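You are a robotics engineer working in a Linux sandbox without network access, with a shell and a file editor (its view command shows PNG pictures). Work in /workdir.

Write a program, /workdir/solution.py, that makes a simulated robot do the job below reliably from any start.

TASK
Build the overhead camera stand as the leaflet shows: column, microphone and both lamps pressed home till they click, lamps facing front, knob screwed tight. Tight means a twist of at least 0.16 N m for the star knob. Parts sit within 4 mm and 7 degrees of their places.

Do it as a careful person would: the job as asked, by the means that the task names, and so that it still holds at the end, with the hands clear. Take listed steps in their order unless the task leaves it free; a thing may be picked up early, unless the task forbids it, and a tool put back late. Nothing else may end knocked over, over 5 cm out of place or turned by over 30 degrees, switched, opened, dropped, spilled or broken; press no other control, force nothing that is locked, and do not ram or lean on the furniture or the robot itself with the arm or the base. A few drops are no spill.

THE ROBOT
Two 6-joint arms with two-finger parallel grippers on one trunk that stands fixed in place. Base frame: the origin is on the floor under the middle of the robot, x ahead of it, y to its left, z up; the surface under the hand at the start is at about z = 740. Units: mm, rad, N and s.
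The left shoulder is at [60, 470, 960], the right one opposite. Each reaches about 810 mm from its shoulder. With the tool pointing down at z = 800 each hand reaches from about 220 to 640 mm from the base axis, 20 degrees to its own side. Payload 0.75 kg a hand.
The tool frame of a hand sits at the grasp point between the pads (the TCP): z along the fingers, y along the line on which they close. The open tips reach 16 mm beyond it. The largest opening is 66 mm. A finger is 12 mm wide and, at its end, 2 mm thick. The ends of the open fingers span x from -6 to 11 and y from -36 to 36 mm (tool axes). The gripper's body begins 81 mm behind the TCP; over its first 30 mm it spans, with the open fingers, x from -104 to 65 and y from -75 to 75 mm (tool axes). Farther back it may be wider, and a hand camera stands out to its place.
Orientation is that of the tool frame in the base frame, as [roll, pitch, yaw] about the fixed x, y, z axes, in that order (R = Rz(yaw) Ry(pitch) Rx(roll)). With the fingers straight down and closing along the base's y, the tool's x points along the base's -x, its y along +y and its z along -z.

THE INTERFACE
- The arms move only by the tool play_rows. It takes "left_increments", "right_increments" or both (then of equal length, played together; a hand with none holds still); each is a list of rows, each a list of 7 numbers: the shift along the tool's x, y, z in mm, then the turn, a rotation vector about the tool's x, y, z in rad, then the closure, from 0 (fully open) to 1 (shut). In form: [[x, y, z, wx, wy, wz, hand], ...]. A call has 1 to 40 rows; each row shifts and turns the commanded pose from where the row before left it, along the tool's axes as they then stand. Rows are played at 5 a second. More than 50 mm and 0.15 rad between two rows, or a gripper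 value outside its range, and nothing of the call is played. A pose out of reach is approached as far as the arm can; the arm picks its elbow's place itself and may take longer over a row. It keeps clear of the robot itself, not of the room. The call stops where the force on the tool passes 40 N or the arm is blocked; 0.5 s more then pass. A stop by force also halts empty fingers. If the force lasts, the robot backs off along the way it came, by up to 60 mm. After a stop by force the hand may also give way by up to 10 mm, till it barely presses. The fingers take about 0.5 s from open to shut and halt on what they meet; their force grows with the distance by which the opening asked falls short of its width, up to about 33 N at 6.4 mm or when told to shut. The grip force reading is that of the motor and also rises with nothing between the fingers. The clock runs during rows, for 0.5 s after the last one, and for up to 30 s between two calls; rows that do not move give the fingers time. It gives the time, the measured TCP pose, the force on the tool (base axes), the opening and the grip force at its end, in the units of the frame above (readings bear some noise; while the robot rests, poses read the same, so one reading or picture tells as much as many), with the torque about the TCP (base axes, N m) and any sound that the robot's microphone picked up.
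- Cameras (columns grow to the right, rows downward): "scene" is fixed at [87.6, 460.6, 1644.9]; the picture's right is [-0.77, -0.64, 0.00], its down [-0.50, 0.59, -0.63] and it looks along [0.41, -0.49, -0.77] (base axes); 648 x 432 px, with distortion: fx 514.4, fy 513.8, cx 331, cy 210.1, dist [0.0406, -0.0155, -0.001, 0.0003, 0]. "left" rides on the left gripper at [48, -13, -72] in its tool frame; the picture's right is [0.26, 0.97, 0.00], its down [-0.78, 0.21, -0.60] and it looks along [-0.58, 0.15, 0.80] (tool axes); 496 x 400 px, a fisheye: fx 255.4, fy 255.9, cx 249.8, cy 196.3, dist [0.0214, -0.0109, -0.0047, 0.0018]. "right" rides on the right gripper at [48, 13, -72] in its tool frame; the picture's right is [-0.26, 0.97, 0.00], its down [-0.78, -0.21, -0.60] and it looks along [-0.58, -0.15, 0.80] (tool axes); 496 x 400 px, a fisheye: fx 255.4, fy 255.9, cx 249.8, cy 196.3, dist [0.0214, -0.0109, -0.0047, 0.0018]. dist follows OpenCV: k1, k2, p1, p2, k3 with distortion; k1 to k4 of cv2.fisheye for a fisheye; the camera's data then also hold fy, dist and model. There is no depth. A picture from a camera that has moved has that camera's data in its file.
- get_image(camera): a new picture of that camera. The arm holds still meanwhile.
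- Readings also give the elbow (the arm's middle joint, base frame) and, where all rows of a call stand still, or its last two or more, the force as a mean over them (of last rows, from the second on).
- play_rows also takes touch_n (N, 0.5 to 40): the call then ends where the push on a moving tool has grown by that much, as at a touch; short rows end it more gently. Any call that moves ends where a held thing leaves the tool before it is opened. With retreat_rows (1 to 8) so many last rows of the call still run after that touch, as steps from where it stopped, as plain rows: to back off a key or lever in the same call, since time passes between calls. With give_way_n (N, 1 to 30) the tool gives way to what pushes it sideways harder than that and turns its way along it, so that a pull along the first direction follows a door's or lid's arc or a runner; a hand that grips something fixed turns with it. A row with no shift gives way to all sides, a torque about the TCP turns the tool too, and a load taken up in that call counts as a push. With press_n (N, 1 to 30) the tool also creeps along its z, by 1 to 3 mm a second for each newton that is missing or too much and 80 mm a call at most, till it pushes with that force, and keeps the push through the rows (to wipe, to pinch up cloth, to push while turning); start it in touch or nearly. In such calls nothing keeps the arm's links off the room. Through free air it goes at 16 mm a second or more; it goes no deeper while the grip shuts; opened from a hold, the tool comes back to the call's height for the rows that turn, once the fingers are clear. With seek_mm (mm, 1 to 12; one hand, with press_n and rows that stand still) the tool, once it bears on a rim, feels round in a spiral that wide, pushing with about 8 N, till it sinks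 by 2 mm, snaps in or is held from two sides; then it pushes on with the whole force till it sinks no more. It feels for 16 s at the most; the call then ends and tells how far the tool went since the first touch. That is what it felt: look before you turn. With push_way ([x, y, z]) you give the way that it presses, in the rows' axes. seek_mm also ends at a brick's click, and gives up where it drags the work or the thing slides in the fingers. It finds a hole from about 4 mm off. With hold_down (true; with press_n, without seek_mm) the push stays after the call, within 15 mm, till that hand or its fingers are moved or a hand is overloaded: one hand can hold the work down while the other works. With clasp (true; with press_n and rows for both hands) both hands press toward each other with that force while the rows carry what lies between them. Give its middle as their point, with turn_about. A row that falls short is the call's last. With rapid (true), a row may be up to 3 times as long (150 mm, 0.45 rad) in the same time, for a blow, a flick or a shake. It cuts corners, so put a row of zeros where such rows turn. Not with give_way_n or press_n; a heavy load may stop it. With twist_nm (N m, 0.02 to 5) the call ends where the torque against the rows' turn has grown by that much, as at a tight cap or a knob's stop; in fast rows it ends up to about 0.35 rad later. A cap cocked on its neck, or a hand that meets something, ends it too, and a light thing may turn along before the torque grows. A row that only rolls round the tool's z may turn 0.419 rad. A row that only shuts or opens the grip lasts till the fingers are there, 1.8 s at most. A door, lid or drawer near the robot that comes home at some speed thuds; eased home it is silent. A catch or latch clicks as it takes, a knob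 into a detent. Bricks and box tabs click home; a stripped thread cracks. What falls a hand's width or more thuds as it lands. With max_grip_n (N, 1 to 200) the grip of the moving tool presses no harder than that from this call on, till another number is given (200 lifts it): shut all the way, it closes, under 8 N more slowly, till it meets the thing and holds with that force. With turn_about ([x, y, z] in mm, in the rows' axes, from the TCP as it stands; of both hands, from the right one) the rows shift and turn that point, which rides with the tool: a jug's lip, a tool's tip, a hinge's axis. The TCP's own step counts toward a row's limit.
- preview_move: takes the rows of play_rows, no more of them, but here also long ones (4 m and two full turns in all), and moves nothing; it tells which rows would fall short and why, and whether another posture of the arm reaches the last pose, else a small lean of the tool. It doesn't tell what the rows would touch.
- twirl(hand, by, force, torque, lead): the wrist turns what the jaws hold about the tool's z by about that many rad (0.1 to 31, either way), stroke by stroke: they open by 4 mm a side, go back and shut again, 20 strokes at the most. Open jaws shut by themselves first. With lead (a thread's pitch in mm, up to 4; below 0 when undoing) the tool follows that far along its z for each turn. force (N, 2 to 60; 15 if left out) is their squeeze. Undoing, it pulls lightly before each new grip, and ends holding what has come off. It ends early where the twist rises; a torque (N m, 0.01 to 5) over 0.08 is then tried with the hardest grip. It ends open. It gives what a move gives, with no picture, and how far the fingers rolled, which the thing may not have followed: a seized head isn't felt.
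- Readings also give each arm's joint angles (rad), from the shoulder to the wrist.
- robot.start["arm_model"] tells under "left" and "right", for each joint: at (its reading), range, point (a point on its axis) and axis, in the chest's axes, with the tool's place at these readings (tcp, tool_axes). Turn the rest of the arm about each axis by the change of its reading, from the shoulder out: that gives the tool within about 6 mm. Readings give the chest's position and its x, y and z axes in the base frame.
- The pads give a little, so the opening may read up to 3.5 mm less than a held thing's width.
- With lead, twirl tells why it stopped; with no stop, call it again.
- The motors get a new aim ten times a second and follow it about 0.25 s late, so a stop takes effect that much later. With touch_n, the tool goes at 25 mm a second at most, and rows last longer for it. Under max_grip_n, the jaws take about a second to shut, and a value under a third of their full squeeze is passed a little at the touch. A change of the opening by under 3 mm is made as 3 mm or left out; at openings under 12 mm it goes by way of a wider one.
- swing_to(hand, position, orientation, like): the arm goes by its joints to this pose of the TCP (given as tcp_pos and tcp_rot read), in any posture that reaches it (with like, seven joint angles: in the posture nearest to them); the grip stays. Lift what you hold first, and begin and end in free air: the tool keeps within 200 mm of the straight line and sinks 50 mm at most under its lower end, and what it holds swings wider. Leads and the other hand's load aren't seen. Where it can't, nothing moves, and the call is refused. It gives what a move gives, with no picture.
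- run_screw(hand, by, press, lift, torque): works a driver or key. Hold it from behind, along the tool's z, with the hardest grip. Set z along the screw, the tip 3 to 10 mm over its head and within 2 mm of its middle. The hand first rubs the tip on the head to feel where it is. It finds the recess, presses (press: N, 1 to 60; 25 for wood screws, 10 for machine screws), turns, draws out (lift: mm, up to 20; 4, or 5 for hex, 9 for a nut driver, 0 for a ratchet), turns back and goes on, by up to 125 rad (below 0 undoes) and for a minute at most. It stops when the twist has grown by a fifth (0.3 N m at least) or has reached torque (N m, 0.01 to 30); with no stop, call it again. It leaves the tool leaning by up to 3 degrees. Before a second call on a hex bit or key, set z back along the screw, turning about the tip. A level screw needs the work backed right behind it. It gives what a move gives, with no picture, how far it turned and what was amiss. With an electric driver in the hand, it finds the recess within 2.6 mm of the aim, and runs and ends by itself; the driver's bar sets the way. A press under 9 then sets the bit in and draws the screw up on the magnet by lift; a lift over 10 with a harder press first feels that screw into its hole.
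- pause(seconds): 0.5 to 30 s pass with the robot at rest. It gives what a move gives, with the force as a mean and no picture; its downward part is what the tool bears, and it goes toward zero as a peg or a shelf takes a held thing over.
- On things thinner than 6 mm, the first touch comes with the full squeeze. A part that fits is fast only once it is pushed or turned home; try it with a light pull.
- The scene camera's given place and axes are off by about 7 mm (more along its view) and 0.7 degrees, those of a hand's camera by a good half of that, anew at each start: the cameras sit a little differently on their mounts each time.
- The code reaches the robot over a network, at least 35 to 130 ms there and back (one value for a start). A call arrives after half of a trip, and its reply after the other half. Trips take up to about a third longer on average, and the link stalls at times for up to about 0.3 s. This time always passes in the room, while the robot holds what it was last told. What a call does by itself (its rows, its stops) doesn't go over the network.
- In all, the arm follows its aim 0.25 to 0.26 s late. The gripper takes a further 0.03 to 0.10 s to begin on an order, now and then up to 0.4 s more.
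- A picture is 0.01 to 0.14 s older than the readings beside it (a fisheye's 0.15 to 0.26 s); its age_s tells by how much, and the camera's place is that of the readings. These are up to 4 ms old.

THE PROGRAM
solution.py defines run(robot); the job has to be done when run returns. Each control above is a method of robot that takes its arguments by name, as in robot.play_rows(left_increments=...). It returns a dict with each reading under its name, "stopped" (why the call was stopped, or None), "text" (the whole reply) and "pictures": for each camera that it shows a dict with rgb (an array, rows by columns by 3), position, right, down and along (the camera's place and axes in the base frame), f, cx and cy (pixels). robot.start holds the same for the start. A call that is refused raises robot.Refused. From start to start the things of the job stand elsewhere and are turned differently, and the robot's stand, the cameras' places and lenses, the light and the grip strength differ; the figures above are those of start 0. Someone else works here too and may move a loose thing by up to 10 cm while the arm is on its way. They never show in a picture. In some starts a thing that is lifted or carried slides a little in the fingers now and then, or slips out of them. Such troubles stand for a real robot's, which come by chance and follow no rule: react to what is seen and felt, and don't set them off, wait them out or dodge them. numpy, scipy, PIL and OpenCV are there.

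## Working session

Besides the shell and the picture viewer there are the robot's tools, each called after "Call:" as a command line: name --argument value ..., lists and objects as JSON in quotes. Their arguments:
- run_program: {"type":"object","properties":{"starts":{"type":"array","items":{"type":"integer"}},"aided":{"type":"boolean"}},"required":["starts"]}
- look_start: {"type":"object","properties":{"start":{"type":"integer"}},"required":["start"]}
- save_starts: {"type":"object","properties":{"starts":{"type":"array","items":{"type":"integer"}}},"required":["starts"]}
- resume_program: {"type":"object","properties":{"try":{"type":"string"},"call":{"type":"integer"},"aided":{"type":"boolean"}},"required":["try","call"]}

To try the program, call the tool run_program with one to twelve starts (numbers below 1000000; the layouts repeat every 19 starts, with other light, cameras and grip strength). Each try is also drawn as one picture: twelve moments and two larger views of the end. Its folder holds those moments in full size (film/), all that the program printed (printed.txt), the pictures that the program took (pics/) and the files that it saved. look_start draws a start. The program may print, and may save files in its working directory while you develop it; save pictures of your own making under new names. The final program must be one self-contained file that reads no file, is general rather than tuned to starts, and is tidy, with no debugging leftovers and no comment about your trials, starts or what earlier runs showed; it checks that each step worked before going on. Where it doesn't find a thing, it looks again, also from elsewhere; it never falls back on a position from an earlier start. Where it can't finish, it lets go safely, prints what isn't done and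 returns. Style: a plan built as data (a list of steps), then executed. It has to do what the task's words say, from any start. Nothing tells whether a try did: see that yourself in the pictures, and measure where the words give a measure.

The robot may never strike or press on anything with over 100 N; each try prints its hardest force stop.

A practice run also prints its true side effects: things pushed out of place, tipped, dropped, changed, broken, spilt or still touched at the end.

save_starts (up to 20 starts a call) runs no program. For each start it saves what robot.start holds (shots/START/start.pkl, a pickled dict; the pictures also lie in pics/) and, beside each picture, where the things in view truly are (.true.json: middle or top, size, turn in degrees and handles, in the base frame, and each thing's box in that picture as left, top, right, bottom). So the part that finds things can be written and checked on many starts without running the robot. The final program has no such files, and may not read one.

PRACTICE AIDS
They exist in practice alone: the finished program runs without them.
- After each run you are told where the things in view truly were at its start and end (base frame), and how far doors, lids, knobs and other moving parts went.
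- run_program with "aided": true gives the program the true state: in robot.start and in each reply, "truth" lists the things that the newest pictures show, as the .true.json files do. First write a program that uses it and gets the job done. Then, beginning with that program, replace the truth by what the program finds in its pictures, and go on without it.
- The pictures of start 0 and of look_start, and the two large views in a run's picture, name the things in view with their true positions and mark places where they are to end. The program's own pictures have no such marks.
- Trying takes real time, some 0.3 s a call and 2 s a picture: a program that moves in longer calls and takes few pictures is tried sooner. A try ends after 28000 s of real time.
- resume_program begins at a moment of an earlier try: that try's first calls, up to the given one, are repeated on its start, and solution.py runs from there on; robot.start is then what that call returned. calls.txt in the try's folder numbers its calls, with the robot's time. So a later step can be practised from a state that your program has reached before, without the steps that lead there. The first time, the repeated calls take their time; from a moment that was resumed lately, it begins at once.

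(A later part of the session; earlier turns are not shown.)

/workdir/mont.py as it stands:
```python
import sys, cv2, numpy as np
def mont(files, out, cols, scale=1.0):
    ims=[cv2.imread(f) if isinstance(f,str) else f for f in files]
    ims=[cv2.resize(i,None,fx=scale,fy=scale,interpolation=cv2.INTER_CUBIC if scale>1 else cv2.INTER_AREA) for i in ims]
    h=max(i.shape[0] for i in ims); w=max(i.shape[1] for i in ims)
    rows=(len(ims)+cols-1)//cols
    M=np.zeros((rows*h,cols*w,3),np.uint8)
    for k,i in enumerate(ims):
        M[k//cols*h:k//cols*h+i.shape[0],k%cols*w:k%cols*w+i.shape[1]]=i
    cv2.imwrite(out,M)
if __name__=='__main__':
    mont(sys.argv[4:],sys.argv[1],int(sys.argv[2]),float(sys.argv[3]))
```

```bash
cd /workdir; cat src/g_plan.py
```

```text
# ---------------------------------------------------------------- planning
STAND_OFF, LIFT, BERTH, WRIST_REACH = 45.0, 32.0, 28.0, 588.0
LEAFLET_SLOPE, TRUNK_FRONT, TRUNK_TOP = 0.4, 170.0, 850.0


def backed(T, distance):
    """Tool poses drawn back along the fingers."""
    return T @ pose((0, 0, -distance))


def raised(T, height):
    return pose((0, 0, height)) @ T


def strain(arm, *poses):
    """How awkward the worst of some tool poses is for an arm; inf where one is out of reach."""
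    costs = []
    for T in poses:
        q = arm.solve(T)
        room, lean = arm.room(q), np.arccos(np.clip(-T[..., 2, 2], -1, 1))
        cost = 1.6 * lean ** 2 + 1.5 * ramp(room, 0.3, 0) ** 2 + 0.1 * q[..., 5] ** 2 + 0.1 * q[..., 3] ** 2
        costs.append(np.where(room < 0, np.inf, cost + 0.8 * np.maximum(T[..., 2, 0], 0)))
    return np.max(costs, axis=0)


def paced(arm, path, step):
    """Joint angles spread along a path, so that the tool starts and ends gently."""
    places = np.array([arm.chain(q)[0][:3, 3] for q in path])
    lengths = np.maximum(np.abs(np.diff(path, axis=0)).max(1) / 0.1,
                         np.linalg.norm(np.diff(places, axis=0), axis=1) / step)
    way = np.r_[0, np.cumsum(lengths + 1e-6)]
    count = int(1.15 * way[-1] + 2 * min(way[-1], 1)) + 1
    shares = (1 - np.cos(np.arange(1, count + 1) * np.pi / count)) / 2
    return np.stack([np.interp(shares * way[-1], way, joint) for joint in path.T], 1)


def crowding(room):
    """The cost of having only so much room."""
    return np.inf if room < 1.5 else float(2.5 * ramp(room, 10, 1.5) ** 2)


def holds(kind, T):
    """The ways of gripping a part that lies at T, each with the tool's pose in the part's axes."""
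    up, found = T[2, :3], []
    for rank, (axes, width, centre) in enumerate(GRIPS[kind]):
        if axes != 'r':
            across = [sign * {'x': EX, 'y': EY}[axis] for axis in axes for sign in (-1, 1)]
        elif abs(up[2]) > 0.97:
            across = [twin[:3, 0] for twin in twins(kind)]
        else:
            level = unit(np.cross(EZ, up))
            across = [turn(EZ, roll) @ level * sign for roll in (0, -15, 15, -30, 30) for sign in (-1, 1)]
        for y in [y for y in across if abs(y @ up) < 0.72]:
            for lean in np.arange(-64, 65, 8):
                z = turn(y, lean) @ unit((up @ y) * y - up)
                R = np.c_[np.cross(y, z), y, z]
                found.append(SimpleNamespace(tool=pose(centre - R @ PAD, R), width=width, centre=np.array(centre),
                                             round=axes == 'r', cost=0.35 * rank + abs(y @ up)))
    return found


class Planner(Belief):
    """Finds grips and ways that keep the hand clear of what is known to be on the bench."""

    def clearance(self, points, bodies):
        """How far some points keep from the table, the trunk, the leaflet and these bodies, up to 40 mm."""
        x, y, z = points.T
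        ahead = np.maximum(self.leaflet[0] + LEAFLET_SLOPE * (z - TABLE) - x, y - self.leaflet[1])
        least = min(40.0, z.min() - TABLE, ahead.min(), np.maximum(x - TRUNK_FRONT, z - TRUNK_TOP).min())
        for shape, T in bodies:
            local = carry(inv(T), points)
            near = ((local > shape.bounds[0] - least) & (local < shape.bounds[1] + least)).all(1)
            if near.any():
                least = min(least, shape.distance(local[near]).min())
        return least

    def bound_leaflet(self):
        """The leaflet doesn't stand where things lie."""
        for shape, T in self.bodies():
            x, y, _ = carry(T, shape.skin).T
            over = np.array([x.max() - self.leaflet[0], self.leaflet[1] - y.min()]) + 12
            if over.min() > 0:
                self.leaflet = self.leaflet + over * ([1, 0] if over[0] < 2 * over[1] else [0, -1])

    def room(self, arm, opening, poses, bodies):
        """The hand's clearance in these poses; its body is given a wider berth than its fingers."""
        points = hand_points(round(opening), arm.outward)
        parts = ((points[points[:, 2] > -45], 0.0), (points[points[:, 2] <= -45], 3.0))
        return min(self.clearance(np.vstack([carry(T, part) for T in poses]), bodies) - berth for part, berth in parts)

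    def way(self, arm, goal):
        """Joint angles that take the hand, and what it holds, up, across and down to a pose."""
        start, bodies = arm.T, self.bodies(arm.load)
        points = hand_points(round(arm.width), arm.outward)
        if arm.load:
            points = np.vstack([points, carry(arm.load.local, arm.load.shape.skin)])

        def climb(T, level):
            poses = np.array([raised(T, h) for h in np.linspace(0, max(level - T[2, 3], 0), 6)])
            wrist = poses[:, :3, 3] - WRIST_TO_TCP * T[:3, 2] - arm.shoulder
            reach = max(WRIST_REACH, norm(wrist[0]))
            over = np.linalg.norm(wrist[:, :2], axis=1) - np.sqrt(np.maximum(reach ** 2 - wrist[:, 2] ** 2, 0))
            poses[:, :2, 3] -= np.maximum(over, 0)[:, None] * unit(wrist[:, :2])
            return np.clip(arm.solve(poses), JOINT_LOW + arm.offset - 0.1, JOINT_HIGH + arm.offset + 0.05)

        def least(path):
            return min(self.clearance(carry(arm.chain(q)[0], points), bodies) for q in path)

        best, low = (-np.inf,), min(start[2, 3], goal[2, 3])
        for level in np.arange(low, max(low + 1, 1130), 25):
            up, down = climb(start, level), climb(goal, level)[::-1]
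            across = np.linspace(up[-1], down[0], int(np.abs(down[0] - up[-1]).max() / 0.03) + 3)
            over, ends = least(across), least([*up[1:], *down[:-1]])
            merit = min(over / BERTH, 1) + min(ends / 6, 1)
            if merit > best[0] + 0.02:
                best = merit, min(over, ends), (up, across, down)
            if over >= BERTH and ends > min(5, least([up[0], down[-1]]) - 1):
                break
        if best[1] < -4:
            raise Trouble('there is no clear way')
        return np.vstack([paced(arm, leg, step) for leg, step in zip(best[2], (20, 26 if arm.load else 34, 20))])

    def viewpoint(self, point, distance, arms, unlike=(), side=None):
        """An arm and a pose from which its camera sees a point well: otherwise than from some poses, or from a side."""
        turns = np.array([facing(heading, lean) for heading in range(-150, 151, 15) for lean in range(-20, 51, 10)])
        options = []
        for arm, extra in product(arms, (0, 50, 100)):
            sight = arm.mount[:3, 3] + (distance + extra) * unit(np.array([16, 0, 32]) - arm.mount[:3, 3])
            poses = np.array([pose(point - R @ sight, R) for R in turns])
            cost = strain(arm, poses) + extra / 70 + 0.15 * np.abs(arm.solve(poses) - arm.joints).sum(1)
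            for T in unlike:
                cost += 3 * ramp(unit(poses[:, :3, 3] - point) @ unit(T[:3, 3] - point), 0.8, 1.0)
            if side is not None:
                cost += 6 * ramp(unit(poses[:, :3, 3] - point) @ side, 0.6, -0.2)
            options += [(c, arm, T) for c, T in zip(cost, poses) if np.isfinite(c)]
        for _, arm, T in sorted(options, key=lambda option: option[0]):
            if self.room(arm, WIDEST, [T], self.bodies()) > 25:
                return arm, T
        return None, None

    def best_pose(self, poses, opening, arms, bodies, rise=0.0):
        """The arm and the pose among some that is easiest to take up, coming from behind or above."""
        options = [(c + 0.03 * np.abs(arm.solve(T) - arm.joints).sum(), arm, T) for arm in arms
                   for c, T in zip(strain(arm, poses, raised(poses, rise)), poses) if np.isfinite(c)]
        best = (np.inf, None, None)
        for cost, arm, T in sorted(options, key=lambda option: option[0])[:150]:
            if cost < best[0]:
                cost += crowding(self.room(arm, opening, [T, raised(T, rise)], bodies))
                best = min(best, (cost, arm, T), key=lambda option: option[0])
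        return best[1:]

    def plan_move(self, part, start, seats, rise, falls=(0,), lift=LIFT):
        """The best arm, grip and seat for taking a part from a pose to one of some seats, or None."""
        others, options = self.bodies(part), []
        flip = pose(2 * part.shape.bounds.mean(0) * EZ, turn(EX, 180))
        for lying in [start, start @ flip][:1 + (part.kind in REVERSIBLE)]:
            ways = holds(part.kind, lying)
            tools = np.array([way.tool for way in ways]).reshape(-1, 4, 4)
            picks, places = lying @ tools, np.array(seats)[:, None] @ tools
            for arm in self.arms:
                q = arm.solve(picks)
                cost = strain(arm, picks, raised(picks, lift), backed(picks, STAND_OFF)) + [way.cost for way in ways]
                cost = cost + 0.03 * np.abs(q - arm.joints).sum(1) + 0.05 * np.abs(arm.solve(places) - q).sum(2)
                cost += 1.3 * strain(arm, places, raised(places, rise), backed(places, 30))
                options += [(cost[i, j], arm, lying, ways[j], seats[i]) for i, j in np.argwhere(np.isfinite(cost))]
        best, at_pick, tried = None, {}, 0
        for cost, arm, lying, way, seat in sorted(options, key=lambda option: option[0]):
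            if tried > 300 or best and cost > best.cost:
                break
            if (arm, id(way)) not in at_pick:
                at_pick[arm, id(way)] = self.rate_pick(arm, part, lying, way, others)
            extra, opening = at_pick[arm, id(way)]
            if cost + extra < (best.cost if best else np.inf):
                tried, T = tried + 1, seat @ way.tool
                cost += extra + self.rate_release(arm, T, way.width, falls, others)[0]
                cost += 1.5 * self.blind(arm, raised(T, rise), raised(seat, rise - 14)[:3, 3], others)
                if cost < (best.cost if best else np.inf):
                    best = SimpleNamespace(cost=cost, arm=arm, lying=lying, hold=way, seat=seat, opening=opening)
        return best

    def blind(self, arm, T, point, bodies):
        """Whether something stands between a hand's camera and a point."""
        eye = carry(T, arm.mount[:3, 3])
        return any(shape.hit(carry(inv(U), eye), [point - eye] @ U[:3, :3]).min() < 0.8 for shape, U in bodies)

    def rate_release(self, arm, T, width, falls, others):
        """What it costs to let a part go at a tool pose, or from one of some heights above it, and that height."""
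        best = np.inf, 0.0
        for fall in falls:
            room = self.room(arm, width + 9, [backed(raised(T, fall), d) for d in (0, 15, 30)], others)
            best = min(best, (crowding(room) + fall / 25, fall))
            if room > 9:
                break
        return best

    def rate_pick(self, arm, part, lying, way, others):
        """What it costs to take a part in some way, and how far to open the fingers for it."""
        shut = carry(way.tool, hand_points(round(way.width + 2), arm.outward))
        if part.shape.distance(shut).min() < 0.2:
            return np.inf, None
        T = lying @ way.tool
        poses = [backed(T, d) for d in (0, 15, 30, STAND_OFF)]
        return min((crowding(self.room(arm, opening, poses, others)) + extra, opening)
                   for opening, extra in ((min(way.width + 16, WIDEST), 0.0), (way.width + 9, 0.4)))

    def spots(self, part):
        """Free places on the table where a part can be put down: some between the arms, some near the part."""
        left, right = [t.T[:2, 3] for t in self.things if t.kind == 'board']
        front, bodies, spots = min(left[0], right[0]), self.bodies(part), []
        grid = product(np.arange(max(front - 170, 260), front + 200, 20), np.arange(right[1] - 190, left[1] + 190, 20))
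        ring = np.array([[0, 0, 0], *[twin[:3, 0] for twin in twins('knob')]]) * (part.shape.size / 2 + 12)
        free = [np.array([x, y, TABLE]) for x, y in grid if self.clearance(ring + (x, y, TABLE + 16), bodies) > 15.9]
        for ends in [[arm.shoulder for arm in self.arms]] * 3 + [[part.middle]] * 3:
            spots += sorted(free, key=lambda spot: max(norm(spot - end) for end in ends))[:1]
            free = [spot for spot in free if norm(spot - spots[-1]) > 70]
        return spots

    def rests(self, part):
        return [flat(*spot, yaw) @ stance for spot in self.spots(part)
                for number, stance in enumerate(stances(part.kind))
                for yaw in (range(0, 360, 45) if number or HABITS[part.kind][0] else [0])]

    def plan_detour(self, part, seats, rise, falls):
        """A first move that puts a part down so that a second can take it to its seat; failing that, one that
        leaves a fallen part as near to upright as may be; or None."""
        best = None
        for rest in self.rests(part):
            first = self.plan_move(part, part.T, [rest @ twin for twin in twins(part.kind)], 30)
            if first and (not best or first.cost < best.cost):
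                second = self.plan_move(part, first.seat, seats, rise, falls)
                partly = 30 + tilt_of(rest) / 10 if tilt_of(part.T) > max(30, tilt_of(rest) - 10) else np.inf
                first.cost += second.cost + 0.5 * (tilt_of(rest) > 10) if second else partly
                if first.cost < (best.cost if best else np.inf):
                    best = first
        return best

    def plan_rest(self, arm):
        """Where an arm can put down what it holds: upright if it may be, or else back where it was."""
        part = arm.load
        rests = [rest @ twin for rest in self.rests(part) for twin in twins(part.kind)]
        hanging = pose(R=facing(0)) @ part.local
        hanging = raised(hanging, TABLE - carry(hanging, part.shape.skin)[:, 2].min())
        rests = np.array(rests + [shifted(hanging, (*spot[:2], 0)) for spot in self.spots(part)]).reshape(-1, 4, 4)
        poses = rests @ inv(part.local)
        costs = strain(arm, poses, raised(poses, 30)) + 1 - rests[:, 2, 2] + 5 * (np.abs(rests[:, 2, :3]).max(1) < 0.99)
        for i in np.argsort(costs):
            if costs[i] == np.inf:
                break
            if self.rate_release(arm, poses[i], arm.width, (0, 5), self.bodies(part))[0] < np.inf:
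                return rests[i]
        return part.origin
```

```bash
cd /workdir; cat src/d_view.py
```

```text
# ---------------------------------------------------------------- pictures
GREYS = ('metal', 'white')


class View:
    """One picture of a hand's camera, its fisheye lens, and the camera's pose as far as it is known."""

    def __init__(self, picture):
        self.rgb = np.asarray(picture['rgb'])
        self.height, self.width = self.rgb.shape[:2]
        self.focal = np.array([picture['f'], picture['fy']], float)
        self.centre = np.array([picture['cx'], picture['cy']], float)
        self.dist = np.array(picture['dist'], float)
        axes = np.array([picture[k] for k in ('right', 'down', 'along')], float).T
        self.T = pose(picture['position'], Rotation.from_matrix(axes).as_matrix())
        self.smooth = cv2.GaussianBlur(self.rgb.astype(np.float32), (0, 0), 0.7)
        self.free = np.zeros((self.height, self.width), np.uint8)
        self.free[3:-3, 3:-3] = 1
        v, u = np.indices(self.free.shape)
        self.free[np.hypot(u - self.centre[0], v - self.centre[1]) > 1.03 * self.focal[0]] = 0

    def stretch(self, angle):
        k, s = self.dist, angle * angle
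        return 1 + s * (k[0] + s * (k[1] + s * (k[2] + s * k[3])))

    def pixels(self, points):
        """Pixels of points in the outer frame."""
        x = (np.asarray(points, float) - self.T[:3, 3]) @ self.T[:3, :3]
        r = np.maximum(np.hypot(x[..., 0], x[..., 1]), 1e-9)
        angle = np.minimum(np.arctan2(r, x[..., 2]), 1.6)
        return x[..., :2] * (angle * self.stretch(angle) / r)[..., None] * self.focal + self.centre

    def rays(self, pixels):
        xy = (np.asarray(pixels, float).reshape(-1, 2) - self.centre) / self.focal
        angle = r = np.maximum(np.linalg.norm(xy, axis=1), 1e-9)
        for _ in range(4):
            angle = r / self.stretch(angle)
        return np.c_[xy * (np.sin(angle) / r)[:, None], np.cos(angle)] @ self.T[:3, :3].T

    def on_level(self, pixels, z):
        d = self.rays(pixels)
        return self.T[:3, 3] + d * ((z - self.T[2, 3]) / np.minimum(d[:, 2], -1e-3))[:, None]

    def at(self, image, uv):
        """An image's values at these pixels, zero outside."""
        u, v = np.rint(uv[..., 0]).astype(int), np.rint(uv[..., 1]).astype(int)
        inside = (u >= 0) & (u < self.width) & (v >= 0) & (v < self.height)
        values = image[np.clip(v, 0, self.height - 1), np.clip(u, 0, self.width - 1)]
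        return values * (inside if values.ndim == inside.ndim else inside[..., None])

    def sort_colours(self, cast=None):
        """Rate each pixel for each paint, against the table's grey. Gives the camera's colour cast."""
        log = np.log(self.smooth + 2)
        uv = np.mgrid[0:self.width:6, 0:self.height:6].reshape(2, -1).T
        spots = self.at(log, uv[(self.at(self.free, uv) > 0) & (self.rays(uv)[:, 2] < -0.25)])
        spots = spots if len(spots) > 50 else log[self.free > 0]
        spots = spots[spots[:, 1] > np.percentile(spots[:, 1], 88) - 0.42]
        if cast is None:
            tint = spots - spots[:, 1:2]
            cast = np.median(tint[tint[:, 2] > np.percentile(tint[:, 2], 45)], axis=0)
        log -= np.float32(cast + np.median(spots[:, 1]))
        a, b, light = log[..., 0] - log[..., 1], log[..., 2] - log[..., 1], log[..., 1]
        hue, vivid = np.degrees(np.arctan2(-b, a)), np.hypot(a, b)
        warm = ramp(0.5 * a - 0.85 * b, 0.10, 0.17)
        grey = ramp(vivid, 0.3, 0.2) * (1 - warm)
        paints = dict(wood=warm * ramp(vivid, 0.62, 0.48) * ramp(hue, 30, 42) * ramp(light, -0.9, -0.6),
                      yellow=ramp(vivid, 0.42, 0.6) * ramp(np.abs(hue - 78), 19, 13),
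                      orange=ramp(vivid, 0.34, 0.5) * ramp(np.abs(hue - 44), 19, 13),
                      red=ramp(vivid, 0.25, 0.45) * ramp(np.abs(hue - 6), 24, 15),
                      teal=ramp(-a, 0.12, 0.3) * ramp(np.abs(b), 0.32, 0.2),
                      dark=ramp(light, -0.25, -0.5) * ramp(vivid, 0.55, 0.4),
                      metal=np.maximum(grey, 0.35 * ramp(vivid, 0.4, 0.3)) * ramp(light, -0.95, -0.6),
                      white=np.maximum(grey, 0.35 * ramp(vivid, 0.4, 0.3)) * ramp(light, -0.7, -0.35),
                      light=ramp(light, -0.75, -0.4))
        tones = np.clip(np.dstack([400 * a, 400 * b, 200 * light]) + 128, 0, 255)
        odd = unlike_table(tones[::3, ::3], (paints['white'] * self.free)[::3, ::3] > 0.8, paints['wood'][::3, ::3])
        paints['odd'] = cv2.resize(odd, (self.width, self.height))
        self.paints = {name: (255 * rating).astype(np.uint8) for name, rating in paints.items()}
        return cast

    def silhouette(self):
        """A copy that shows only the wood, without the gaps that the parts leave in it."""
        view = copy(self)
        wood = cv2.morphologyEx(self.paints['wood'] * self.free, cv2.MORPH_OPEN, disc(5))
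        wood = cv2.morphologyEx(wood, cv2.MORPH_CLOSE, disc(45))
        view.smooth = cv2.GaussianBlur(np.dstack([wood] * 3).astype(np.float32), (0, 0), 1.2)
        view.paints = dict(self.paints, wood=wood)
        return view

    def border(self, solid, T):
        """The outline, in pixels, of the box round a solid."""
        corners = carry(T, list(product(*zip(solid.lo, solid.hi))))
        if (carry(inv(self.T), corners)[:, 2] < 3).any():
            return None
        share = np.linspace(0, 1, 5)[:, None]
        points = np.vstack([a + share * (b - a) for a, b in rim(corners, self.T)])
        return np.rint(self.pixels(points)).astype(np.int32)

    def unexplained(self, paint, bodies):
        """The pixels of a paint that stand out and belong to none of these bodies."""
        rating = self.paints[paint].copy()
        if paint in GREYS:
            rating = cv2.multiply(rating, self.paints['odd'], scale=1 / 255)
        alike = GREYS if paint in GREYS else (paint,)
        for shape, T in bodies:
            for solid in shape.solids:
                border = self.border(solid, T) if solid.paint in alike else None
                if border is not None:
                    cv2.fillPoly(rating, [border], 0)
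                    cv2.polylines(rating, [border], True, 0, 3)
        return rating

    def colours(self, shape, T, others):
        """How well the picture's colours bear out a shape, from 0 to 1."""
        uv = self.pixels(carry(T, shape.corners))
        lo, hi = uv.min(0), uv.max(0)
        lo, hi = np.maximum(lo - 0.15 * (hi - lo), 0), np.minimum(hi + 0.15 * (hi - lo), self.free.shape[::-1])
        uv = np.mgrid[lo[0]:hi[0]:28j, lo[1]:hi[1]:28j].reshape(2, -1).T
        uv = uv[self.at(self.free, uv) > 0]
        eye, rays = self.T[:3, 3], self.rays(uv)
        depth = shape.hit(carry(inv(T), eye), rays @ T[:3, :3])
        inside = np.isfinite(depth.min(0))
        shown = inside & ~self.hidden(eye + rays * np.minimum(depth.min(0), 1e4)[:, None], others)
        agree, count = 0.0, 0.0
        for i, solid in enumerate(shape.solids):
            if solid.paint:
                own = uv[shown & (depth.argmin(0) == i)]
                agree, count = agree + self.at(self.paints[solid.paint], own).sum() / 255, count + len(own)
        paint = shape.solids[0].paint
        spill = 0 if paint in GREYS else self.at(self.unexplained(paint, others), uv[~inside]).sum() / 255
        return float(agree / max(count, 1)), float(spill / max(count, 1))

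    def contrast(self, face, inner, outer, bodies):
        """By how much, as a logarithm, a square round the middle of a face is lighter than the darker part of a
        frame round it; nan where the face doesn't show. The face's z points outward, the frame has two half widths."""
        square = np.array([(x, y, 0) for x, y in product(np.linspace(-1, 1, 5), repeat=2)])
        points = carry(face, np.vstack([square * inner, square[np.abs(square).max(1) == 1] * (*outer, 0)]))
        uv, sight = self.pixels(points), self.T[:3, 3] - face[:3, 3]
        shown = (self.at(self.free, uv) > 0) & ~self.hidden(points, bodies)
        light = np.where(shown, np.log(self.at(self.smooth, uv)[:, :2].mean(1) + 2), np.nan)
        if unit(sight) @ face[:3, 2] < max(0.18, norm(sight) / 850) or min(shown[:25].mean(), shown[25:].mean()) < 0.5:
            return np.nan
        return float(np.nanmean(light[:25]) - np.nanpercentile(light[25:], 30))

    def hidden(self, points, bodies, slack=1.2):
        """Which points lie behind one of the bodies, given as (shape, pose)."""
        eye = self.T[:3, 3]
        rays = points - eye
        reach = 1 - slack / np.linalg.norm(rays, axis=1)
        out = np.zeros(len(points), bool)
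        for shape, T in bodies:
            if shape.solids and len(points):
                out |= shape.hit(carry(inv(T), eye), rays @ T[:3, :3]).min(0) < reach
        return out

    def in_line(self, shape, T, bodies):
        """Those of the bodies that may stand between the camera and a shape."""
        def cone(shape, T):
            sight = carry(T, shape.bounds.mean(0)) - self.T[:3, 3]
            return unit(sight), np.arcsin(shape.size / 2 / norm(sight)) if norm(sight) > shape.size / 2 else np.pi
        if not shape.solids:
            return []
        sight, width = cone(shape, T)
        return [body for body in bodies for other, extra in [cone(*body)]
                if np.arccos(np.clip(sight @ other, -1, 1)) < width + extra]

    def marks(self, shape, T, others=(), spacing=3.5):
        """The points of a shape's lines that this picture shows."""
        rows = shape.outline(carry(inv(T), self.T[:3, 3]))
        index = np.nonzero(rows[:, 9] > 0)[0]
        rows = rows[index]
        X = carry(T, rows[:, :3])
        uv = self.pixels(X)
        step = self.pixels(X + 0.5 * rows[:, 3:6] @ T[:3, :3].T) - uv
        pitch = 2 * np.linalg.norm(step, axis=1) * shape.pitch
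        stride = np.clip(np.rint(spacing / np.maximum(pitch, 0.1)), 1, 8).astype(int)
        keep = index % stride == 0
        keep[keep] = ~self.hidden(carry(T, rows[keep, 6:9]), [(shape, T)])
        whole = (rows[keep, 9] * stride[keep]).sum()
        keep &= self.at(self.free, uv) > 0
        keep[keep] = ~self.hidden(X[keep], others)
        X, uv, normal = X[keep], uv[keep], unit(step[keep])[:, ::-1] * [-1, 1]
        pull = np.stack([((self.pixels(X + 0.01 * e) - uv) * normal).sum(1) * 100 for e in np.eye(3)], 1)
        return SimpleNamespace(uv=uv, normal=normal, weight=rows[keep, 9], line=rows[keep, 10].astype(int),
                               share=(rows[keep, 9] * stride[keep]).sum() / max(whole, 1e-6),
                               scale=np.linalg.norm(pull, axis=1), pull=np.c_[pull, np.cross(X - T[:3, 3], pull)])

    def edges(self, marks, reach):
        """Offsets along each mark's normal, and how strong an edge lies at each."""
        d = np.arange(-reach - 1, reach + 1.01, 0.5)
        spots = (marks.uv[:, None] + d[None, :, None] * marks.normal[:, None]).astype(np.float32)
        along = (marks.normal[:, None, ::-1] * [1, -1]).astype(np.float32)
        colour = sum(cv2.remap(self.smooth, spots + s * along, None, cv2.INTER_LINEAR,
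                               borderMode=cv2.BORDER_REPLICATE) for s in (-1.2, 0, 1.2)) / 3
        slope = (colour[:, 2:] - colour[:, :-2]) / np.sqrt(colour[:, 1:-1].mean(2, keepdims=True) + 12)
        total, count = slope.copy(), np.ones(len(slope))
        same = (marks.line[1:] == marks.line[:-1]) & (np.linalg.norm(np.diff(marks.uv, axis=0), axis=1) < 9)
        total[1:] += slope[:-1] * same[:, None, None]
        total[:-1] += slope[1:] * same[:, None, None]
        count[1:] += same
        count[:-1] += same
        slope = total / count[:, None, None]
        grey = slope.mean(2, keepdims=True)
        strength = np.sqrt(grey[..., 0] ** 2 + 2.0 * ((slope - grey) ** 2).mean(2))
        strength *= self.at(self.free, spots[:, 1:-1])
        a, b, c = strength[:, :-2], strength[:, 1:-1], strength[:, 2:]
        peak = (b > a) & (b >= c) & (a > 0) & (c > 0)
        return d[2:-2] + peak * 0.25 * (a - c) / np.minimum(a - 2 * b + c, -1e-6), peak * b

    def edge_map(self, blur):
        """For each pixel and each of eight directions, how clearly an edge runs that way nearby."""
        scale = 1 / np.sqrt(self.smooth.mean(2, keepdims=True) + 12)
        across, down = [cv2.Scharr(self.smooth, -1, *order) * scale / 32 for order in ((1, 0), (0, 1))]
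        real, imaginary = [cv2.blur(part.mean(2), (3, 3)) for part in (down ** 2 - across ** 2, -2 * across * down)]
        clear = clearness(np.hypot(real, imaginary) ** 0.5) * self.free
        askew = np.cos(np.arctan2(imaginary, real)[..., None] - np.arange(8) * np.pi / 4)
        near = cv2.dilate(np.float32(clear[..., None] * ramp(askew, 0.7, 0.9)), disc(2 * blur - 1))
        near = cv2.GaussianBlur(near, (0, 0), 0.6 * blur)
        return near - 0.6 * near.mean(2, keepdims=True)

    def glance(self, shape, poses, edge_map, ratings):
        """For many poses of a shape at once, and roughly: how much of its lines lies on edges and how much of
        its material on its colours, each beside the share that is in view."""
        lines = shape.packed[::1 + len(shape.packed) // 70]
        eyes = np.einsum('nji,nj->ni', poses[:, :3, :3], self.T[:3, 3] - poses[:, :3, 3])
        front = np.max([eyes @ n.T - (lines[:, :3] * n).sum(1) for n in (lines[:, 6:9], lines[:, 9:12])], axis=0) > 0
        uv = self.pixels(carry_all(poses, lines[:, :3]))
        run = self.pixels(carry_all(poses, lines[:, :3] + lines[:, 3:6])) - uv
        way = np.rint(np.arctan2(run[..., 1], run[..., 0]) * 8 / np.pi).astype(int) % 8
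        weight = front * lines[:, 13] / np.maximum(front @ lines[:, 13], 1e-6)[:, None] * self.at(self.free, uv)
        edges = np.take_along_axis(self.at(edge_map, uv), way[..., None], 2)[..., 0]
        points, paints = zip(*shape.core(20))
        uv = self.pixels(carry_all(poses, points))
        shown = self.at(self.free, uv)
        colours = np.array([self.at(ratings[paint], uv[:, i]) for i, paint in enumerate(paints)]).T / 255
        return np.array([(edges * weight).sum(1), weight.sum(1), (colours * shown).mean(1), shown.mean(1)])

    def match(self, marks, width):
        """For each mark the offset of the likeliest edge, and how clear that edge is (0 to 1)."""
        d, strength = self.edges(marks, np.ceil(2.2 * width + 1))
        clear = clearness(strength)
        best = np.argmax(clear * strength ** 0.3 * np.exp(-0.5 * (d / width) ** 2), axis=1)
        rows = np.arange(len(d))
        return d[rows, best], clear[rows, best]

    def scan(self, marks, cover, rng):
        """Of the nudges that a covariance allows, the one that lays most marks on edges."""
        width = np.sqrt(((marks.pull @ cover) * marks.pull).sum(1)).mean()
        reach = np.ceil(min(3 * width + 3, 45))
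        clear = clearness(self.edges(marks, reach)[1], 0.45).astype(np.float32)
        stiff = np.linalg.inv(cover)
        mean, rows = np.zeros(6), np.arange(len(clear))
        for blur in np.geomspace(max(1.0, width / 3), 0.8, 3):
            near = cv2.dilate(clear, np.ones((1, 2 * int(blur) + 1), np.uint8))
            near = cv2.blur(cv2.dilate(near, np.ones((1, 3), np.uint8)), (2 * int(blur) + 3, 1))
            near[:, [0, -1]] = near.mean(1, keepdims=True)
            tries = mean + rng.standard_normal((500, 6)) @ np.linalg.cholesky(cover).T
            tries[0] = mean
            at = np.clip(np.rint(2 * (tries @ marks.pull.T + reach)).astype(int), 0, near.shape[1] - 1)
            score = near[rows, at] @ marks.weight / marks.weight.sum() - 0.004 * ((tries @ stiff) * tries).sum(1)
            best = tries[np.argsort(-score)[:20]]
            mean, cover = best[0], np.cov(best.T) + 0.02 * cover
        return mean

    def align(self, shape, start, cover, others=(), guess=None, seed=0):
        """Fit a shape to the picture's edges, from a pose known to within a covariance."""
        rng, stiff = np.random.default_rng(seed), np.linalg.inv(cover)
        T, search = start, cover
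        if guess is not None:
            near = spread(3 + shape.size / 60, 50, 30, min(12, 900 / shape.size))
            T, search = guess, np.linalg.inv(stiff + np.diag(near ** -2.0))
        others = self.in_line(shape, T, others)
        for width in (0, 0, 1.8, 1.2, 1.0):
            marks = self.marks(shape, T, others)
            if len(marks.uv) < 8:
                return None
            if not width:
                if np.sqrt(((marks.pull @ search) * marks.pull).sum(1)).mean() > 1.2:
                    T, search = nudged(T, self.scan(marks, search, rng)), search / 9
                continue
            grain = 0.55 + 0.16 * marks.scale
            offset, clear = self.match(marks, width * np.median(grain) / 0.8)
            trust = marks.weight * clear / grain ** 2 / (1 + 0.25 * np.bincount(marks.line)[marks.line])
            step, drift = np.zeros(6), gap(T, start)
            for _ in range(4):
                miss = (offset - marks.pull @ step) / grain
                weighted = marks.pull.T * trust / (1 + (miss / width) ** 2) ** 2
                knowledge = 2 * weighted @ marks.pull
                step = np.linalg.solve(knowledge + stiff, 2 * weighted @ offset - stiff @ drift)
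            T = nudged(T, step)
        hit = clear * np.exp(-0.5 * ((offset - marks.pull @ step) / grain) ** 2)
        drift = gap(T, start)
        edges = float(hit @ marks.weight / marks.weight.sum())
        agree, spill = self.colours(shape, T, others) if shape.solids else (1.0, 0.0)
        return SimpleNamespace(T=T, knowledge=knowledge, edges=edges, agree=agree, spill=spill,
                               score=edges * agree, share=marks.share, count=float(marks.weight.sum()),
                               surprise=float(np.sqrt(drift @ stiff @ drift)))


def ramp(x, zero, one):
    return np.clip((np.float32(x) - zero) / (one - zero), 0, 1)


def unlike_table(tones, pale, wood):
    """How much each pixel stands out from the table's top round it, by more than a shadow; on a board, all do."""
    pale = cv2.erode(np.float32(pale), disc(3))[..., None] + np.float32(1e-4)
    table = cv2.blur(tones * pale, (31, 31)) / cv2.blur(pale, (31, 31))[..., None]
    table = cv2.medianBlur(np.uint8(np.where(pale > 0.5, tones, table)), 31)
    boards = cv2.erode(cv2.morphologyEx(cv2.medianBlur(wood, 3), cv2.MORPH_CLOSE, disc(21), borderValue=0), disc(3))
    change = tones - table
    return np.max([ramp(np.abs(change[..., :2]).max(2), 10, 24), ramp(change[..., 2], 8, 24),
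                   ramp(-change[..., 2], 30, 70), boards], axis=0)


def disc(size):
    return cv2.getStructuringElement(cv2.MORPH_ELLIPSE, (size, size))


def rim(points, camera):
    """The pairs of points between which the outline of their hull runs, seen from a camera."""
    x = carry(inv(camera), points)
    flat_view = (x[:, :2] / np.maximum(x[:, 2:], 2)).astype(np.float32)
    hull = points[cv2.convexHull(flat_view, returnPoints=False)[:, 0]]
    return list(zip(hull, np.roll(hull, -1, axis=0)))


def clearness(strength, faint=0.2):
    return strength ** 2 / (strength ** 2 + faint ** 2)
```

```bash
cd /workdir; cat src/c_arm.py; cat exp/picrun.py; cat exp/t113.py
```

```text
# ---------------------------------------------------------------- arms
UPPER_ARM, FOREARM, WRIST_TO_TCP = np.array([59.55, 0, 300]), 300.0, 199.8
ELBOW_SET = np.arctan2(UPPER_ARM[0], UPPER_ARM[2])
JOINT_LOW = np.array([-2.9, -1.7, ELBOW_SET + 0.42, -2.9, 0.22, -2.95])
JOINT_HIGH = np.array([2.9, 1.14, 2.75, 2.9, 2.08, 2.95])
JOINT_STIFFNESS = np.array([150.0, 220.0, 220.0, 80.0, 150.0, 80.0])
WIDEST = 66.0


class Trouble(Exception):
    """Something has not gone as it was meant to."""


def facing(heading, lean=0.0):
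    """Tool axes with the fingers down, leant by some degrees toward a heading."""
    return turn(EZ, heading) @ turn(EY, -lean) @ np.diag([-1.0, 1.0, -1.0])


class Arm:
    """One arm. Its joints are read with constant errors, which the pictures bring to light."""

    def __init__(self, robot, side):
        self.robot, self.side = robot, side
        model = robot.start['arm_model'][side]
        self.shoulder = np.array(robot.start['chest position']) + model['point'][1]
        self.outward = np.sign(self.shoulder[1])
        self.offset, self.heard = np.zeros(6), ''
        self.read(robot.start)
        self.bracket = inv(self.chain(self.q)[0]) @ View(robot.start['pictures'][side]).T
        self.mount = self.bracket.copy()
        self.trim = np.zeros(6)
        self.lose_aim()
        self.opening, self.load, self.cast = WIDEST, None, None

    def chain(self, q):
        """The tool's pose, its Jacobian, and the places of elbow and wrist."""
        waist = rot(EZ * q[0])
        fore = waist @ rot(EY * (q[1] + q[2]))
        rolled = fore @ rot(EZ * q[3])
        R = rolled @ rot(EY * q[4]) @ rot(EZ * q[5])
        elbow = self.shoulder + waist @ rot(EY * q[1]) @ UPPER_ARM
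        wrist = elbow + FOREARM * fore[:, 2]
        p = wrist + WRIST_TO_TCP * R[:, 2]
        axes = np.array([EZ, waist[:, 1], waist[:, 1], fore[:, 2], rolled[:, 1], R[:, 2]])
        levers = p - np.array([self.shoulder, self.shoulder, elbow, wrist, wrist, wrist])
        return pose(p, R), np.vstack([np.cross(axes, levers).T, axes.T]), elbow, wrist

    def solve(self, T):
        """Joint angles for one tool pose or for many."""
        R = T[..., :3, :3]
        x, y, z = np.moveaxis(T[..., :3, 3] - WRIST_TO_TCP * R[..., 2] - self.shoulder, -1, 0)
        upper, far = norm(UPPER_ARM), np.sqrt(x * x + y * y + z * z)
        bend = np.arccos(np.clip((far ** 2 - upper ** 2 - FOREARM ** 2) / (2 * upper * FOREARM), -1, 1))
        rise = np.arctan2(np.hypot(x, y), z) - np.arctan2(FOREARM * np.sin(bend), upper + FOREARM * np.cos(bend))
        waist, pitch = np.arctan2(y, x), rise + bend
        c, s, cp, sp = np.cos(waist), np.sin(waist), np.cos(pitch), np.sin(pitch)
        back = np.stack([c * cp, s * cp, -sp, -s, c, 0 * c, c * sp, s * sp, cp], -1)
        M = back.reshape(R.shape) @ R
        return np.stack([waist, rise - ELBOW_SET, bend + ELBOW_SET, np.arctan2(M[..., 1, 2], M[..., 0, 2]),
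                         np.arccos(np.clip(M[..., 2, 2], -1, 1)), np.arctan2(M[..., 2, 1], -M[..., 2, 0])], -1)

    def room(self, q):
        """How far the joints are from their limits, in rad."""
        return np.minimum(q - self.offset - JOINT_LOW, JOINT_HIGH - q + self.offset).min(-1)

    @property
    def joints(self):
        return self.q + self.offset

    @property
    def T(self):
        return self.chain(self.joints)[0]

    def read(self, reply):
        """Take in the readings; those of the joints and of the tool's pose correct each other."""
        R = Rotation.from_euler('xyz', reply[self.side + '_tcp_rot']).as_matrix()
        self.angles = [float(angle) for angle in reply[self.side + '_joint angles']]
        q = np.delete(self.angles, 2) * np.where([1, 0, 0, 1, 0, 1], -self.outward, 1)
        T, J = self.chain(q)[:2]
        weighted = J.T / spread(0.15, 0.15, 0.035, 0.035) ** 2
        miss = gap(pose(reply[self.side + '_tcp_pos'], R), T)
        self.q = q + np.linalg.solve(weighted @ J + np.eye(6) / 0.0005 ** 2, weighted @ miss)
        self.width, self.force = reply[self.side + '_grip_width'], norm(reply[self.side + '_wrist_force'])
        self.stopped = reply['stopped'] or ('out of reach' if 'out of reach' in reply['text'] else '')

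    def call(self, control, **arguments):
        try:
            reply = getattr(self.robot, control)(**arguments)
        except self.robot.Refused as refusal:
            raise Trouble(f'{control} was refused: {refusal}') from None
        self.heard += f" {reply.get('heard', '')}"
        return reply

    @property
    def empty(self):
        return self.width < 5 or 'left the tool' in self.stopped

    def lead(self, q, sense):
        """How far the motors' aim has to lie beyond joints that move one way (1) or the other (-1)."""
        out = UPPER_ARM[0] * np.cos(q[1]) + UPPER_ARM[2] * np.sin(q[1]) + FOREARM * np.sin(q[1] + q[2])
        sag = np.array([0, 9 - 0.0715 * out, -7, 0, 0, 0])
        friction = np.array([2.5, 2.5 + 0.035 * out, 6, 1.5, 2.6, 2])
        return self.trim + (sag + sense * friction) / 1000

    def play(self, rows, aim, rest=2, **options):
        """Play rows that bring the motors' aim to some joint angles. Tells whether they ran to their end."""
        closure = float(np.clip(1 - self.opening / WIDEST, 0, 1))
        rows = [[*map(float, row), closure] for row in [*rows, *np.zeros((rest, 6))]]
        for i in range(0, len(rows), 40):
            self.read(self.call('play_rows', **{self.side + '_increments': rows[i:i + 40]}, **options))
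            if self.stopped or self.load and self.empty:
                self.lose_aim()
                if self.load and self.empty:
                    raise Trouble(f'the {self.load.name} slipped out')
                return False
        self.aim = aim
        return True

    def command(self, aims, **options):
        """Take the motors' aim through these joint angles, a row or more for each."""
        rows, T = [], self.chain(self.aim)[0]
        for aim in aims:
            d = gap(self.chain(aim)[0], T)
            n = int(max(norm(d[:3]) / 48, norm(d[3:]) / 0.14)) + 1
            for _ in range(n):
                rows.append((d.reshape(2, 3) @ T[:3, :3]).ravel() / n)
                T = nudged(T, d / n)
        return self.play(rows, self.solve(T), **options)

    def roll(self, angle, step, **options):
        """Turn the last joint to an angle."""
        change = np.eye(6)[5] * (angle - self.aim[5])
        n = int(abs(change[5]) / step) + 1
        return self.play([change / n] * n, self.aim + change, rest=1, **options)

    def lose_aim(self):
        """After a stop the motors aim at about where the arm is."""
        self.aim, self.sense, self.synced = self.q.copy(), np.zeros(6), False

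    def follow(self, path, free=True, push=0.0, **options):
        """Go through these joint angles, aiming beyond them by what friction holds back and a push takes."""
        here, aims = self.q, []
        for q in np.asarray(path) - self.offset:
            self.sense = np.clip(self.sense + (q - here) / 0.0006, -1, 1)
            aims.append(q + self.lead(q, self.sense) + push)
            here = q
        done = self.command(aims, **options)
        if done and free and self.synced:
            self.trim = np.clip(self.trim + (np.abs(self.sense) == 1) * (here - self.q) * 0.35, -0.03, 0.03)
        return done

    def straight(self, A, B, step):
        """Joint angles along the straight way from A to B, in steps that ease off at the end."""
        d = gap(B, A)
        n = int(1.3 * max(norm(d[:3]) / step, norm(d[3:]) / 0.1)) + 1
        shares = np.sin(np.arange(1, n + 1) * np.pi / 2 / n)
        return self.solve(np.array([nudged(A, s * d) for s in shares]))

    def glide(self, *poses, step=10.0, **options):
        path = np.vstack([self.straight(A, B, step) for A, B in zip([self.T, *poses], poses)])
        if self.room(path).min() < min(-0.12, self.room(self.joints) - 0.02):
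            raise Trouble('the way is out of reach')
        return self.follow(path, **options)

    def settle(self, T, within, point=(0, 0, 0), **options):
        """Glide to a pose, and again where a point of the tool has not come near enough."""
        for _ in range(3):
            if not self.glide(T, **options):
                raise Trouble(f'the {self.side} arm was stopped')
            miss = carry(T, point) - carry(self.T, point)
            if norm(miss * [1, 1, 0.7]) < within and apart(T, self.T)[1] < 1.2:
                break

    def shift(self, T):
        """Go straight toward a pose, as far as the joints allow."""
        low, high = JOINT_LOW + self.offset - 0.12, JOINT_HIGH + self.offset + 0.07
        return self.follow(np.clip(self.straight(self.T, T, 8), low, high), free=False)

    def give(self, force):
        """How far the joints' aim has to lead for the tool to push with some force."""
        return self.chain(self.joints)[1][:3].T @ force / 1000 / JOINT_STIFFNESS

    def stir(self, point, radius, force):
        """Bear down on something while a point of the tool goes round in circles. The shoulder stays out of it."""
        T, J = self.chain(self.joints)[:2]
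        weights = np.diag([1, 1, 1, 40, 40, 100.0])
        move = np.linalg.pinv(weights @ lever(carry(T, point) - T[:3, 3]) @ J * [1, 0, 1, 1, 1, 1]) @ weights
        count = 6 + int(2 * radius)
        angles = np.arange(2 * count + 1) * 2 * np.pi / count
        radii = radius * np.interp(angles / np.pi, [0, 0.7, 2, 3.7, 4], [0, 0.6, 0.8, 1, 0])
        circles = radii * [np.cos(angles), np.sin(angles), *np.zeros((3, len(angles))), 0.012 * np.sin(2.5 * angles)]
        push = self.give(-force * EZ)
        self.sense[1] = np.sign(push[1])
        return self.follow(self.joints + (move @ circles).T, free=False, push=push)

    def bear(self, force, rows=1):
        """Bear down on whatever the hand touches; with no force, stop pushing on it."""
        push = self.give(-force * EZ)
        self.sense = np.sign(push) * [0, 1, 1, 0, 0, 0]
        self.command(np.linspace(self.aim, self.q + self.lead(self.q, self.sense) + push, rows + 1)[1:], rest=1)

    def grip(self, opening, **options):
        if opening != self.opening:
            self.opening = opening
            self.play([], self.aim, rest=3, **options)

    def resync(self):
        """In free air, give the motors an aim that is known."""
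        if not self.synced:
            self.sense = np.zeros(6)
            aim = np.clip(self.q + self.lead(self.q, 0), JOINT_LOW - 0.1, JOINT_HIGH + 0.07)
            T = self.chain(aim)[0]
            with suppress(Trouble):
                self.read(self.call('swing_to', hand=self.side, position=T[:3, 3].tolist(), like=self.angles,
                                    orientation=Rotation.from_matrix(T[:3, :3]).as_euler('xyz').tolist()))
                self.aim, self.synced = aim, True

    def picture(self):
        view = View(self.call('get_image', camera=self.side)['pictures'][self.side])
        view.arm, view.q, view.opening, view.T = self, self.q, self.width, self.T @ self.mount
        return view

"""Helpers to work on the pictures of an unaided try (no log)."""
import json, glob, pickle, sys, os, numpy as np, cv2
from types import SimpleNamespace
def build():
    src = ''.join(open(f'/workdir/src/{p}.py').read() for p in 'a_geom b_shape c_arm d_view e_parts f_world g_plan h_job i_job'.split())
    import types
    m = types.ModuleType('sol'); exec(compile(src, 'sol', 'exec'), m.__dict__); return m
def pic(f):
    d = json.load(open(f[:-4] + '.json')); d['rgb'] = cv2.imread(f)[..., ::-1].copy(); return d
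def job_for(S, run):
    st = pickle.load(open('/workdir/shots/0/start.pkl', 'rb'))
    return S.Job(SimpleNamespace(start=st))
def view(S, job, f, opening=66.0):
    side = 'left' if 'left' in os.path.basename(f) else 'right'
    arm = job.arms[side == 'right']
    v = S.View(pic(f)); v.arm, v.opening = arm, opening
    v.q = arm.solve(v.T @ S.inv(arm.bracket)); arm.q = v.q
    job.aim(v)
    return v
def snap(S, job, f):
    v = view(S, job, f); S.mask_fingers(v); v.arm.cast = v.sort_colours(v.arm.cast); job.doubt(v.arm, np.full(6, 0.0012)); return v
import sys,time; sys.path.insert(0,'/workdir/exp')
from picrun import *
np.set_printoptions(precision=1,suppress=True,linewidth=200)
S=build(); P='/workdir/runs/032_start113/pics/'
job=job_for(S,None); tight=S.spread(.5,.3,.1,.4)
job.put(job.base,S.flat(335.3,38.8,740,-91),tight)
job.put(job.boards['left'],S.flat(465,280,740,-90),tight); job.put(job.boards['right'],S.flat(465,-220,740,-90),tight)
job.corner,job.leaflet=np.array([465-219,-220-375.]),np.array([600.,100])
for n in('battery','column','short spacer','lamp bar','left lamp','right lamp','long spacer'):
    p,s=job.parts[n],S.SEATS[n]; c=job.parts[s.carrier]; job.put(p,s.on(c),s.play,c); p.home,p.play=S.pose(s.place),s.play
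for n in('camera','knob'):
    job.put(job.parts[n],job.boards['right'].T@S.pose(S.NESTS[n][2]),tight*2)
for arm,f in zip(job.arms,('019_left','006_right')):
    v=view(S,job,P+f+'.png'); shape,cover=S.fingers_shape(66,arm.mount),job.cover(v,arm)
    job.learn(v,arm,max((v.align(shape,arm.T,cover,seed=s) for s in range(5)),key=lambda f:f.edges))
cur=[None]; job.snap=lambda arm: snap(S,job,P+cur[0]+'.png')
def look(n):
    cur[0]=n; return job.look(job.arms['right' in n])
def overlay(v,bodies):
    im=(255*(v.rgb[...,::-1]/255.)**.8).astype(np.uint8); job.aim(v)
    for i,(s,T) in enumerate(bodies):
        for u in v.marks(s,T,bodies[:i]+bodies[i+1:],4).uv: cv2.circle(im,tuple(np.rint(u).astype(int)),1,(0,0,255) if i==0 else (0,200,0),-1)
    return im
for n in ('007_right','010_right','012_right','020_left','023_left','025_left'):
    v=snap(S,job,P+n+'.png')
    for t in job.boards.values(): job.see(v,t,least=.45,share=.55)
views=[look(n) for n in ('344_left','346_left','349_right','352_right')]
print([round(v.stand,2) for v in views])
if __name__=='__main__':
    boom=job.parts['boom']; boom.dropped=S.SEATS['boom'].on(job.parts['column'],50)
    for vs in (views[:2],views[:3],views[1:3]):
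        t=time.time(); G=job.landings(boom,vs); print('%.1fs'%(time.time()-t))
        for T in G:
            b=job.snapshot(); r=job.weigh(boom,vs,T,None,None); print('  ',S.carry(T,boom.shape.bounds.mean(0)),'t%.0f y%.0f'%(S.tilt_of(T),S.yaw_of(T)),'-> %.2f %.0f'%r,boom.middle,'t%.0f y%.0f'%(S.tilt_of(boom.T),S.yaw_of(boom.T))); job.restore(b)
    cv2.imwrite('/workdir/tmp/a.png',np.hstack([overlay(v,[(boom.shape,G[0])]+job.bodies()) for v in views]))
```

```bash
cd /workdir; P=runs/032_start111/pics; ls $P | tr '\n' ' '; python3 mont.py tmp/a.png 3 1.0 $P/020_left.png $P/023_left.png $P/025_left.png $P/028_left.png $P/030_left.png $P/007_right.png; cat src/e_parts.py | sed -n 95,177p
```

```text
000_left.json 000_left.png 000_right.json 000_right.png 000_scene.json 000_scene.png 006_right.json 006_right.png 007_right.json 007_right.png 010_right.json 010_right.png 012_right.json 012_right.png 015_right.json 015_right.png 019_left.json 019_left.png 020_left.json 020_left.png 023_left.json 023_left.png 025_left.json 025_left.png 028_left.json 028_left.png 030_left.json 030_left.png 034_right.json 034_right.png 037_right.json 037_right.png 039_right.json 039_right.png 042_right.json 042_right.png 046_left.json 046_left.png 048_left.json 048_left.png 051_left.json 051_left.png 053_left.json 053_left.png 056_left.json 056_left.png 060_right.json 060_right.png 063_right.json 063_right.png 065_right.json 065_right.png 068_right.json 068_right.png 072_left.json 072_left.png 074_left.json 074_left.png 077_left.json 077_left.png 079_left.json 079_left.png 082_left.json 082_left.png 086_right.json 086_right.png 088_right.json 088_right.png 091_right.json 091_right.png 093_right.json 093_right.png 097_left.json 097_left.png 099_left.json 099_left.png 102_left.json 102_left.png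 104_left.json 104_left.png 106_left.json 106_left.png 110_right.json 110_right.png 112_right.json 112_right.png 115_right.json 115_right.png 117_right.json 117_right.png 121_left.json 121_left.png 123_left.json 123_left.png 125_left.json 125_left.png 127_left.json 127_left.png 130_left.json 130_left.png     'lamp bar': [('y', 36, (0, 0, 7)), ('x', 31, (0, 0, 22))],
    'boom': [('x', 36, (0, 0, 7)), ('y', 31, (0, 0, 22))],
    'lamp': [('x', 36, (0, 0, 18)), ('y', 28, (0, 0, 18)), ('x', 36, (0, 0, 24))],
    'knob': [('r', 34.6, (0, 0, 17)), ('r', 34.6, (0, 0, 20))],
    'counterweight': [('r', 35.8, (0, 0, 13)), ('r', 35.8, (0, 0, 16))],
    'microphone': [('r', 15.4, (0, 0, 12)), ('r', 22.4, (0, 0, 34.3))],
    'camera': [('y', 42, (0, 0, 18.5)), ('y', 42, (0, 0, 23.5)), ('y', 42, (0, 0, 14)), ('x', 60, (0, 0, 14))],
}
GROUND = ('board', 'base')
SIDED = ('lamp', 'camera')
REVERSIBLE = ('battery', 'short spacer', 'long spacer', 'counterweight')

# A lamp's outline is the same from front and back, and on each of its four ends.
HALF_TURN = flat(0, 0, 0, 180)
LAMP_ENDS = [pose(18 * EZ, turn(EY, 90 * i)) @ pose(-18 * EZ) for i in range(4)]
LAMP_FRONT, LAMP_FOOT = pose((0, -14, 18), turn(EX, 90)), pose(R=turn(EX, 180))


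def twins(kind):
    """The turns about its upright axis that leave a part looking the same."""
    fold = HABITS[kind][0] or 24
    return [flat(0, 0, 0, 360 * i / fold) for i in range(fold)]


def stances(kind):
    """The poses in which a part can lie on the plane z = 0, with its middle over the origin."""
    shape, poses = SHAPES[kind], []
    for axis, degrees in HABITS[kind][1]:
        T = pose(R=turn(axis, degrees))
        foot = carry(T, shape.skin)[:, 2].min() if degrees else 0.0
        poses.append(shifted(T, -carry(T, shape.bounds.mean(0)) * [1, 1, 0] - foot * EZ))
    return poses


# ---------------------------------------------------------------- the gripper
PAD, TIP = np.array([3.0, 0, 9]), np.array([3.0, 0, 16])


@lru_cache(64)
def hand_points(opening, outward):
    """Points on the hand, in the tool's axes."""
    fingers = [(x, side * (opening / 2 + y), 16 - d) for d in (0, 4, 9, 15, 22, 30, 39, 49, 60, 71, 83, 95)
               for x in np.linspace(-2.5 - min(0.36 * d, 29.5), 8.5 + min(0.28 * d, 18.5), 3)
               for y in np.linspace(0, 2 + min(0.42 * d, 36), 3) for side in (-1, 1)]
    lens = -13 * outward
    blocks = [((-32, -75, -100), (22, 75, -81), 9), ((-38, -35, -225), (30, 35, -100), 16),
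              ((-104, -26, -140), (-35, 26, -93), 12), ((38, lens - 12, -92), (65, lens + 12, -66), 10)]
    return np.vstack([fingers, *[Solid('box', lo, hi).skin(pitch) for lo, hi, pitch in blocks]])


def finger_pieces(opening):
    """Corner points of the convex pieces that make up both fingers, in the tool's axes."""
    heel = [(-32.5, 8.5, -68.5), (-12.4, 35.4, -68.5)]
    wedge = [(x, y, 16) for x in (-1.8, 7.9) for y in (0.1, 1.6)] + [(18.5, 24.8, -37), (15.9, 4.8, -28.8)]
    bulge = [(16.6 + 10 * np.cos(a), y, -49.4 + 10 * np.sin(a)) for a in np.arange(12) * np.pi / 6 for y in (7.8, 26.4)]
    carriage = list(product((-32, 20), (6, 45), (-66, -80)))
    return [(np.array(piece) + [0, opening / 2, 0]) * [1, side, 1]
            for piece in (wedge + heel, bulge + heel, bulge + carriage) for side in (-1, 1)]


def fingers_shape(opening, camera):
    """The outline of the fingers' pointed ends."""
    shape = Shape(1.5)
    for piece in finger_pieces(opening)[:2]:
        for a, b in rim(piece, camera):
            low, high = sorted((a, b), key=lambda p: p[2])
            if high[2] > 0:
                low = high + (low - high) * min(1.0, 42 / max(high[2] - low[2], 1))
                sight = unit(camera[:3, 3] - high)
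                shape.line(low, high, sight, sight)
    return shape


def mask_fingers(view):
    tool = view.T @ inv(view.arm.mount)
    mask = np.zeros_like(view.free)
    share = np.linspace(0, 1, 8)[:, None]
    for piece in finger_pieces(view.opening):
        border = np.vstack([a + share * (b - a) for a, b in rim(piece, view.arm.mount)])
        cv2.fillPoly(mask, [np.rint(view.pixels(carry(tool, border))).astype(np.int32)], 1)
    view.free[cv2.dilate(mask, disc(9)) > 0] = 0
```

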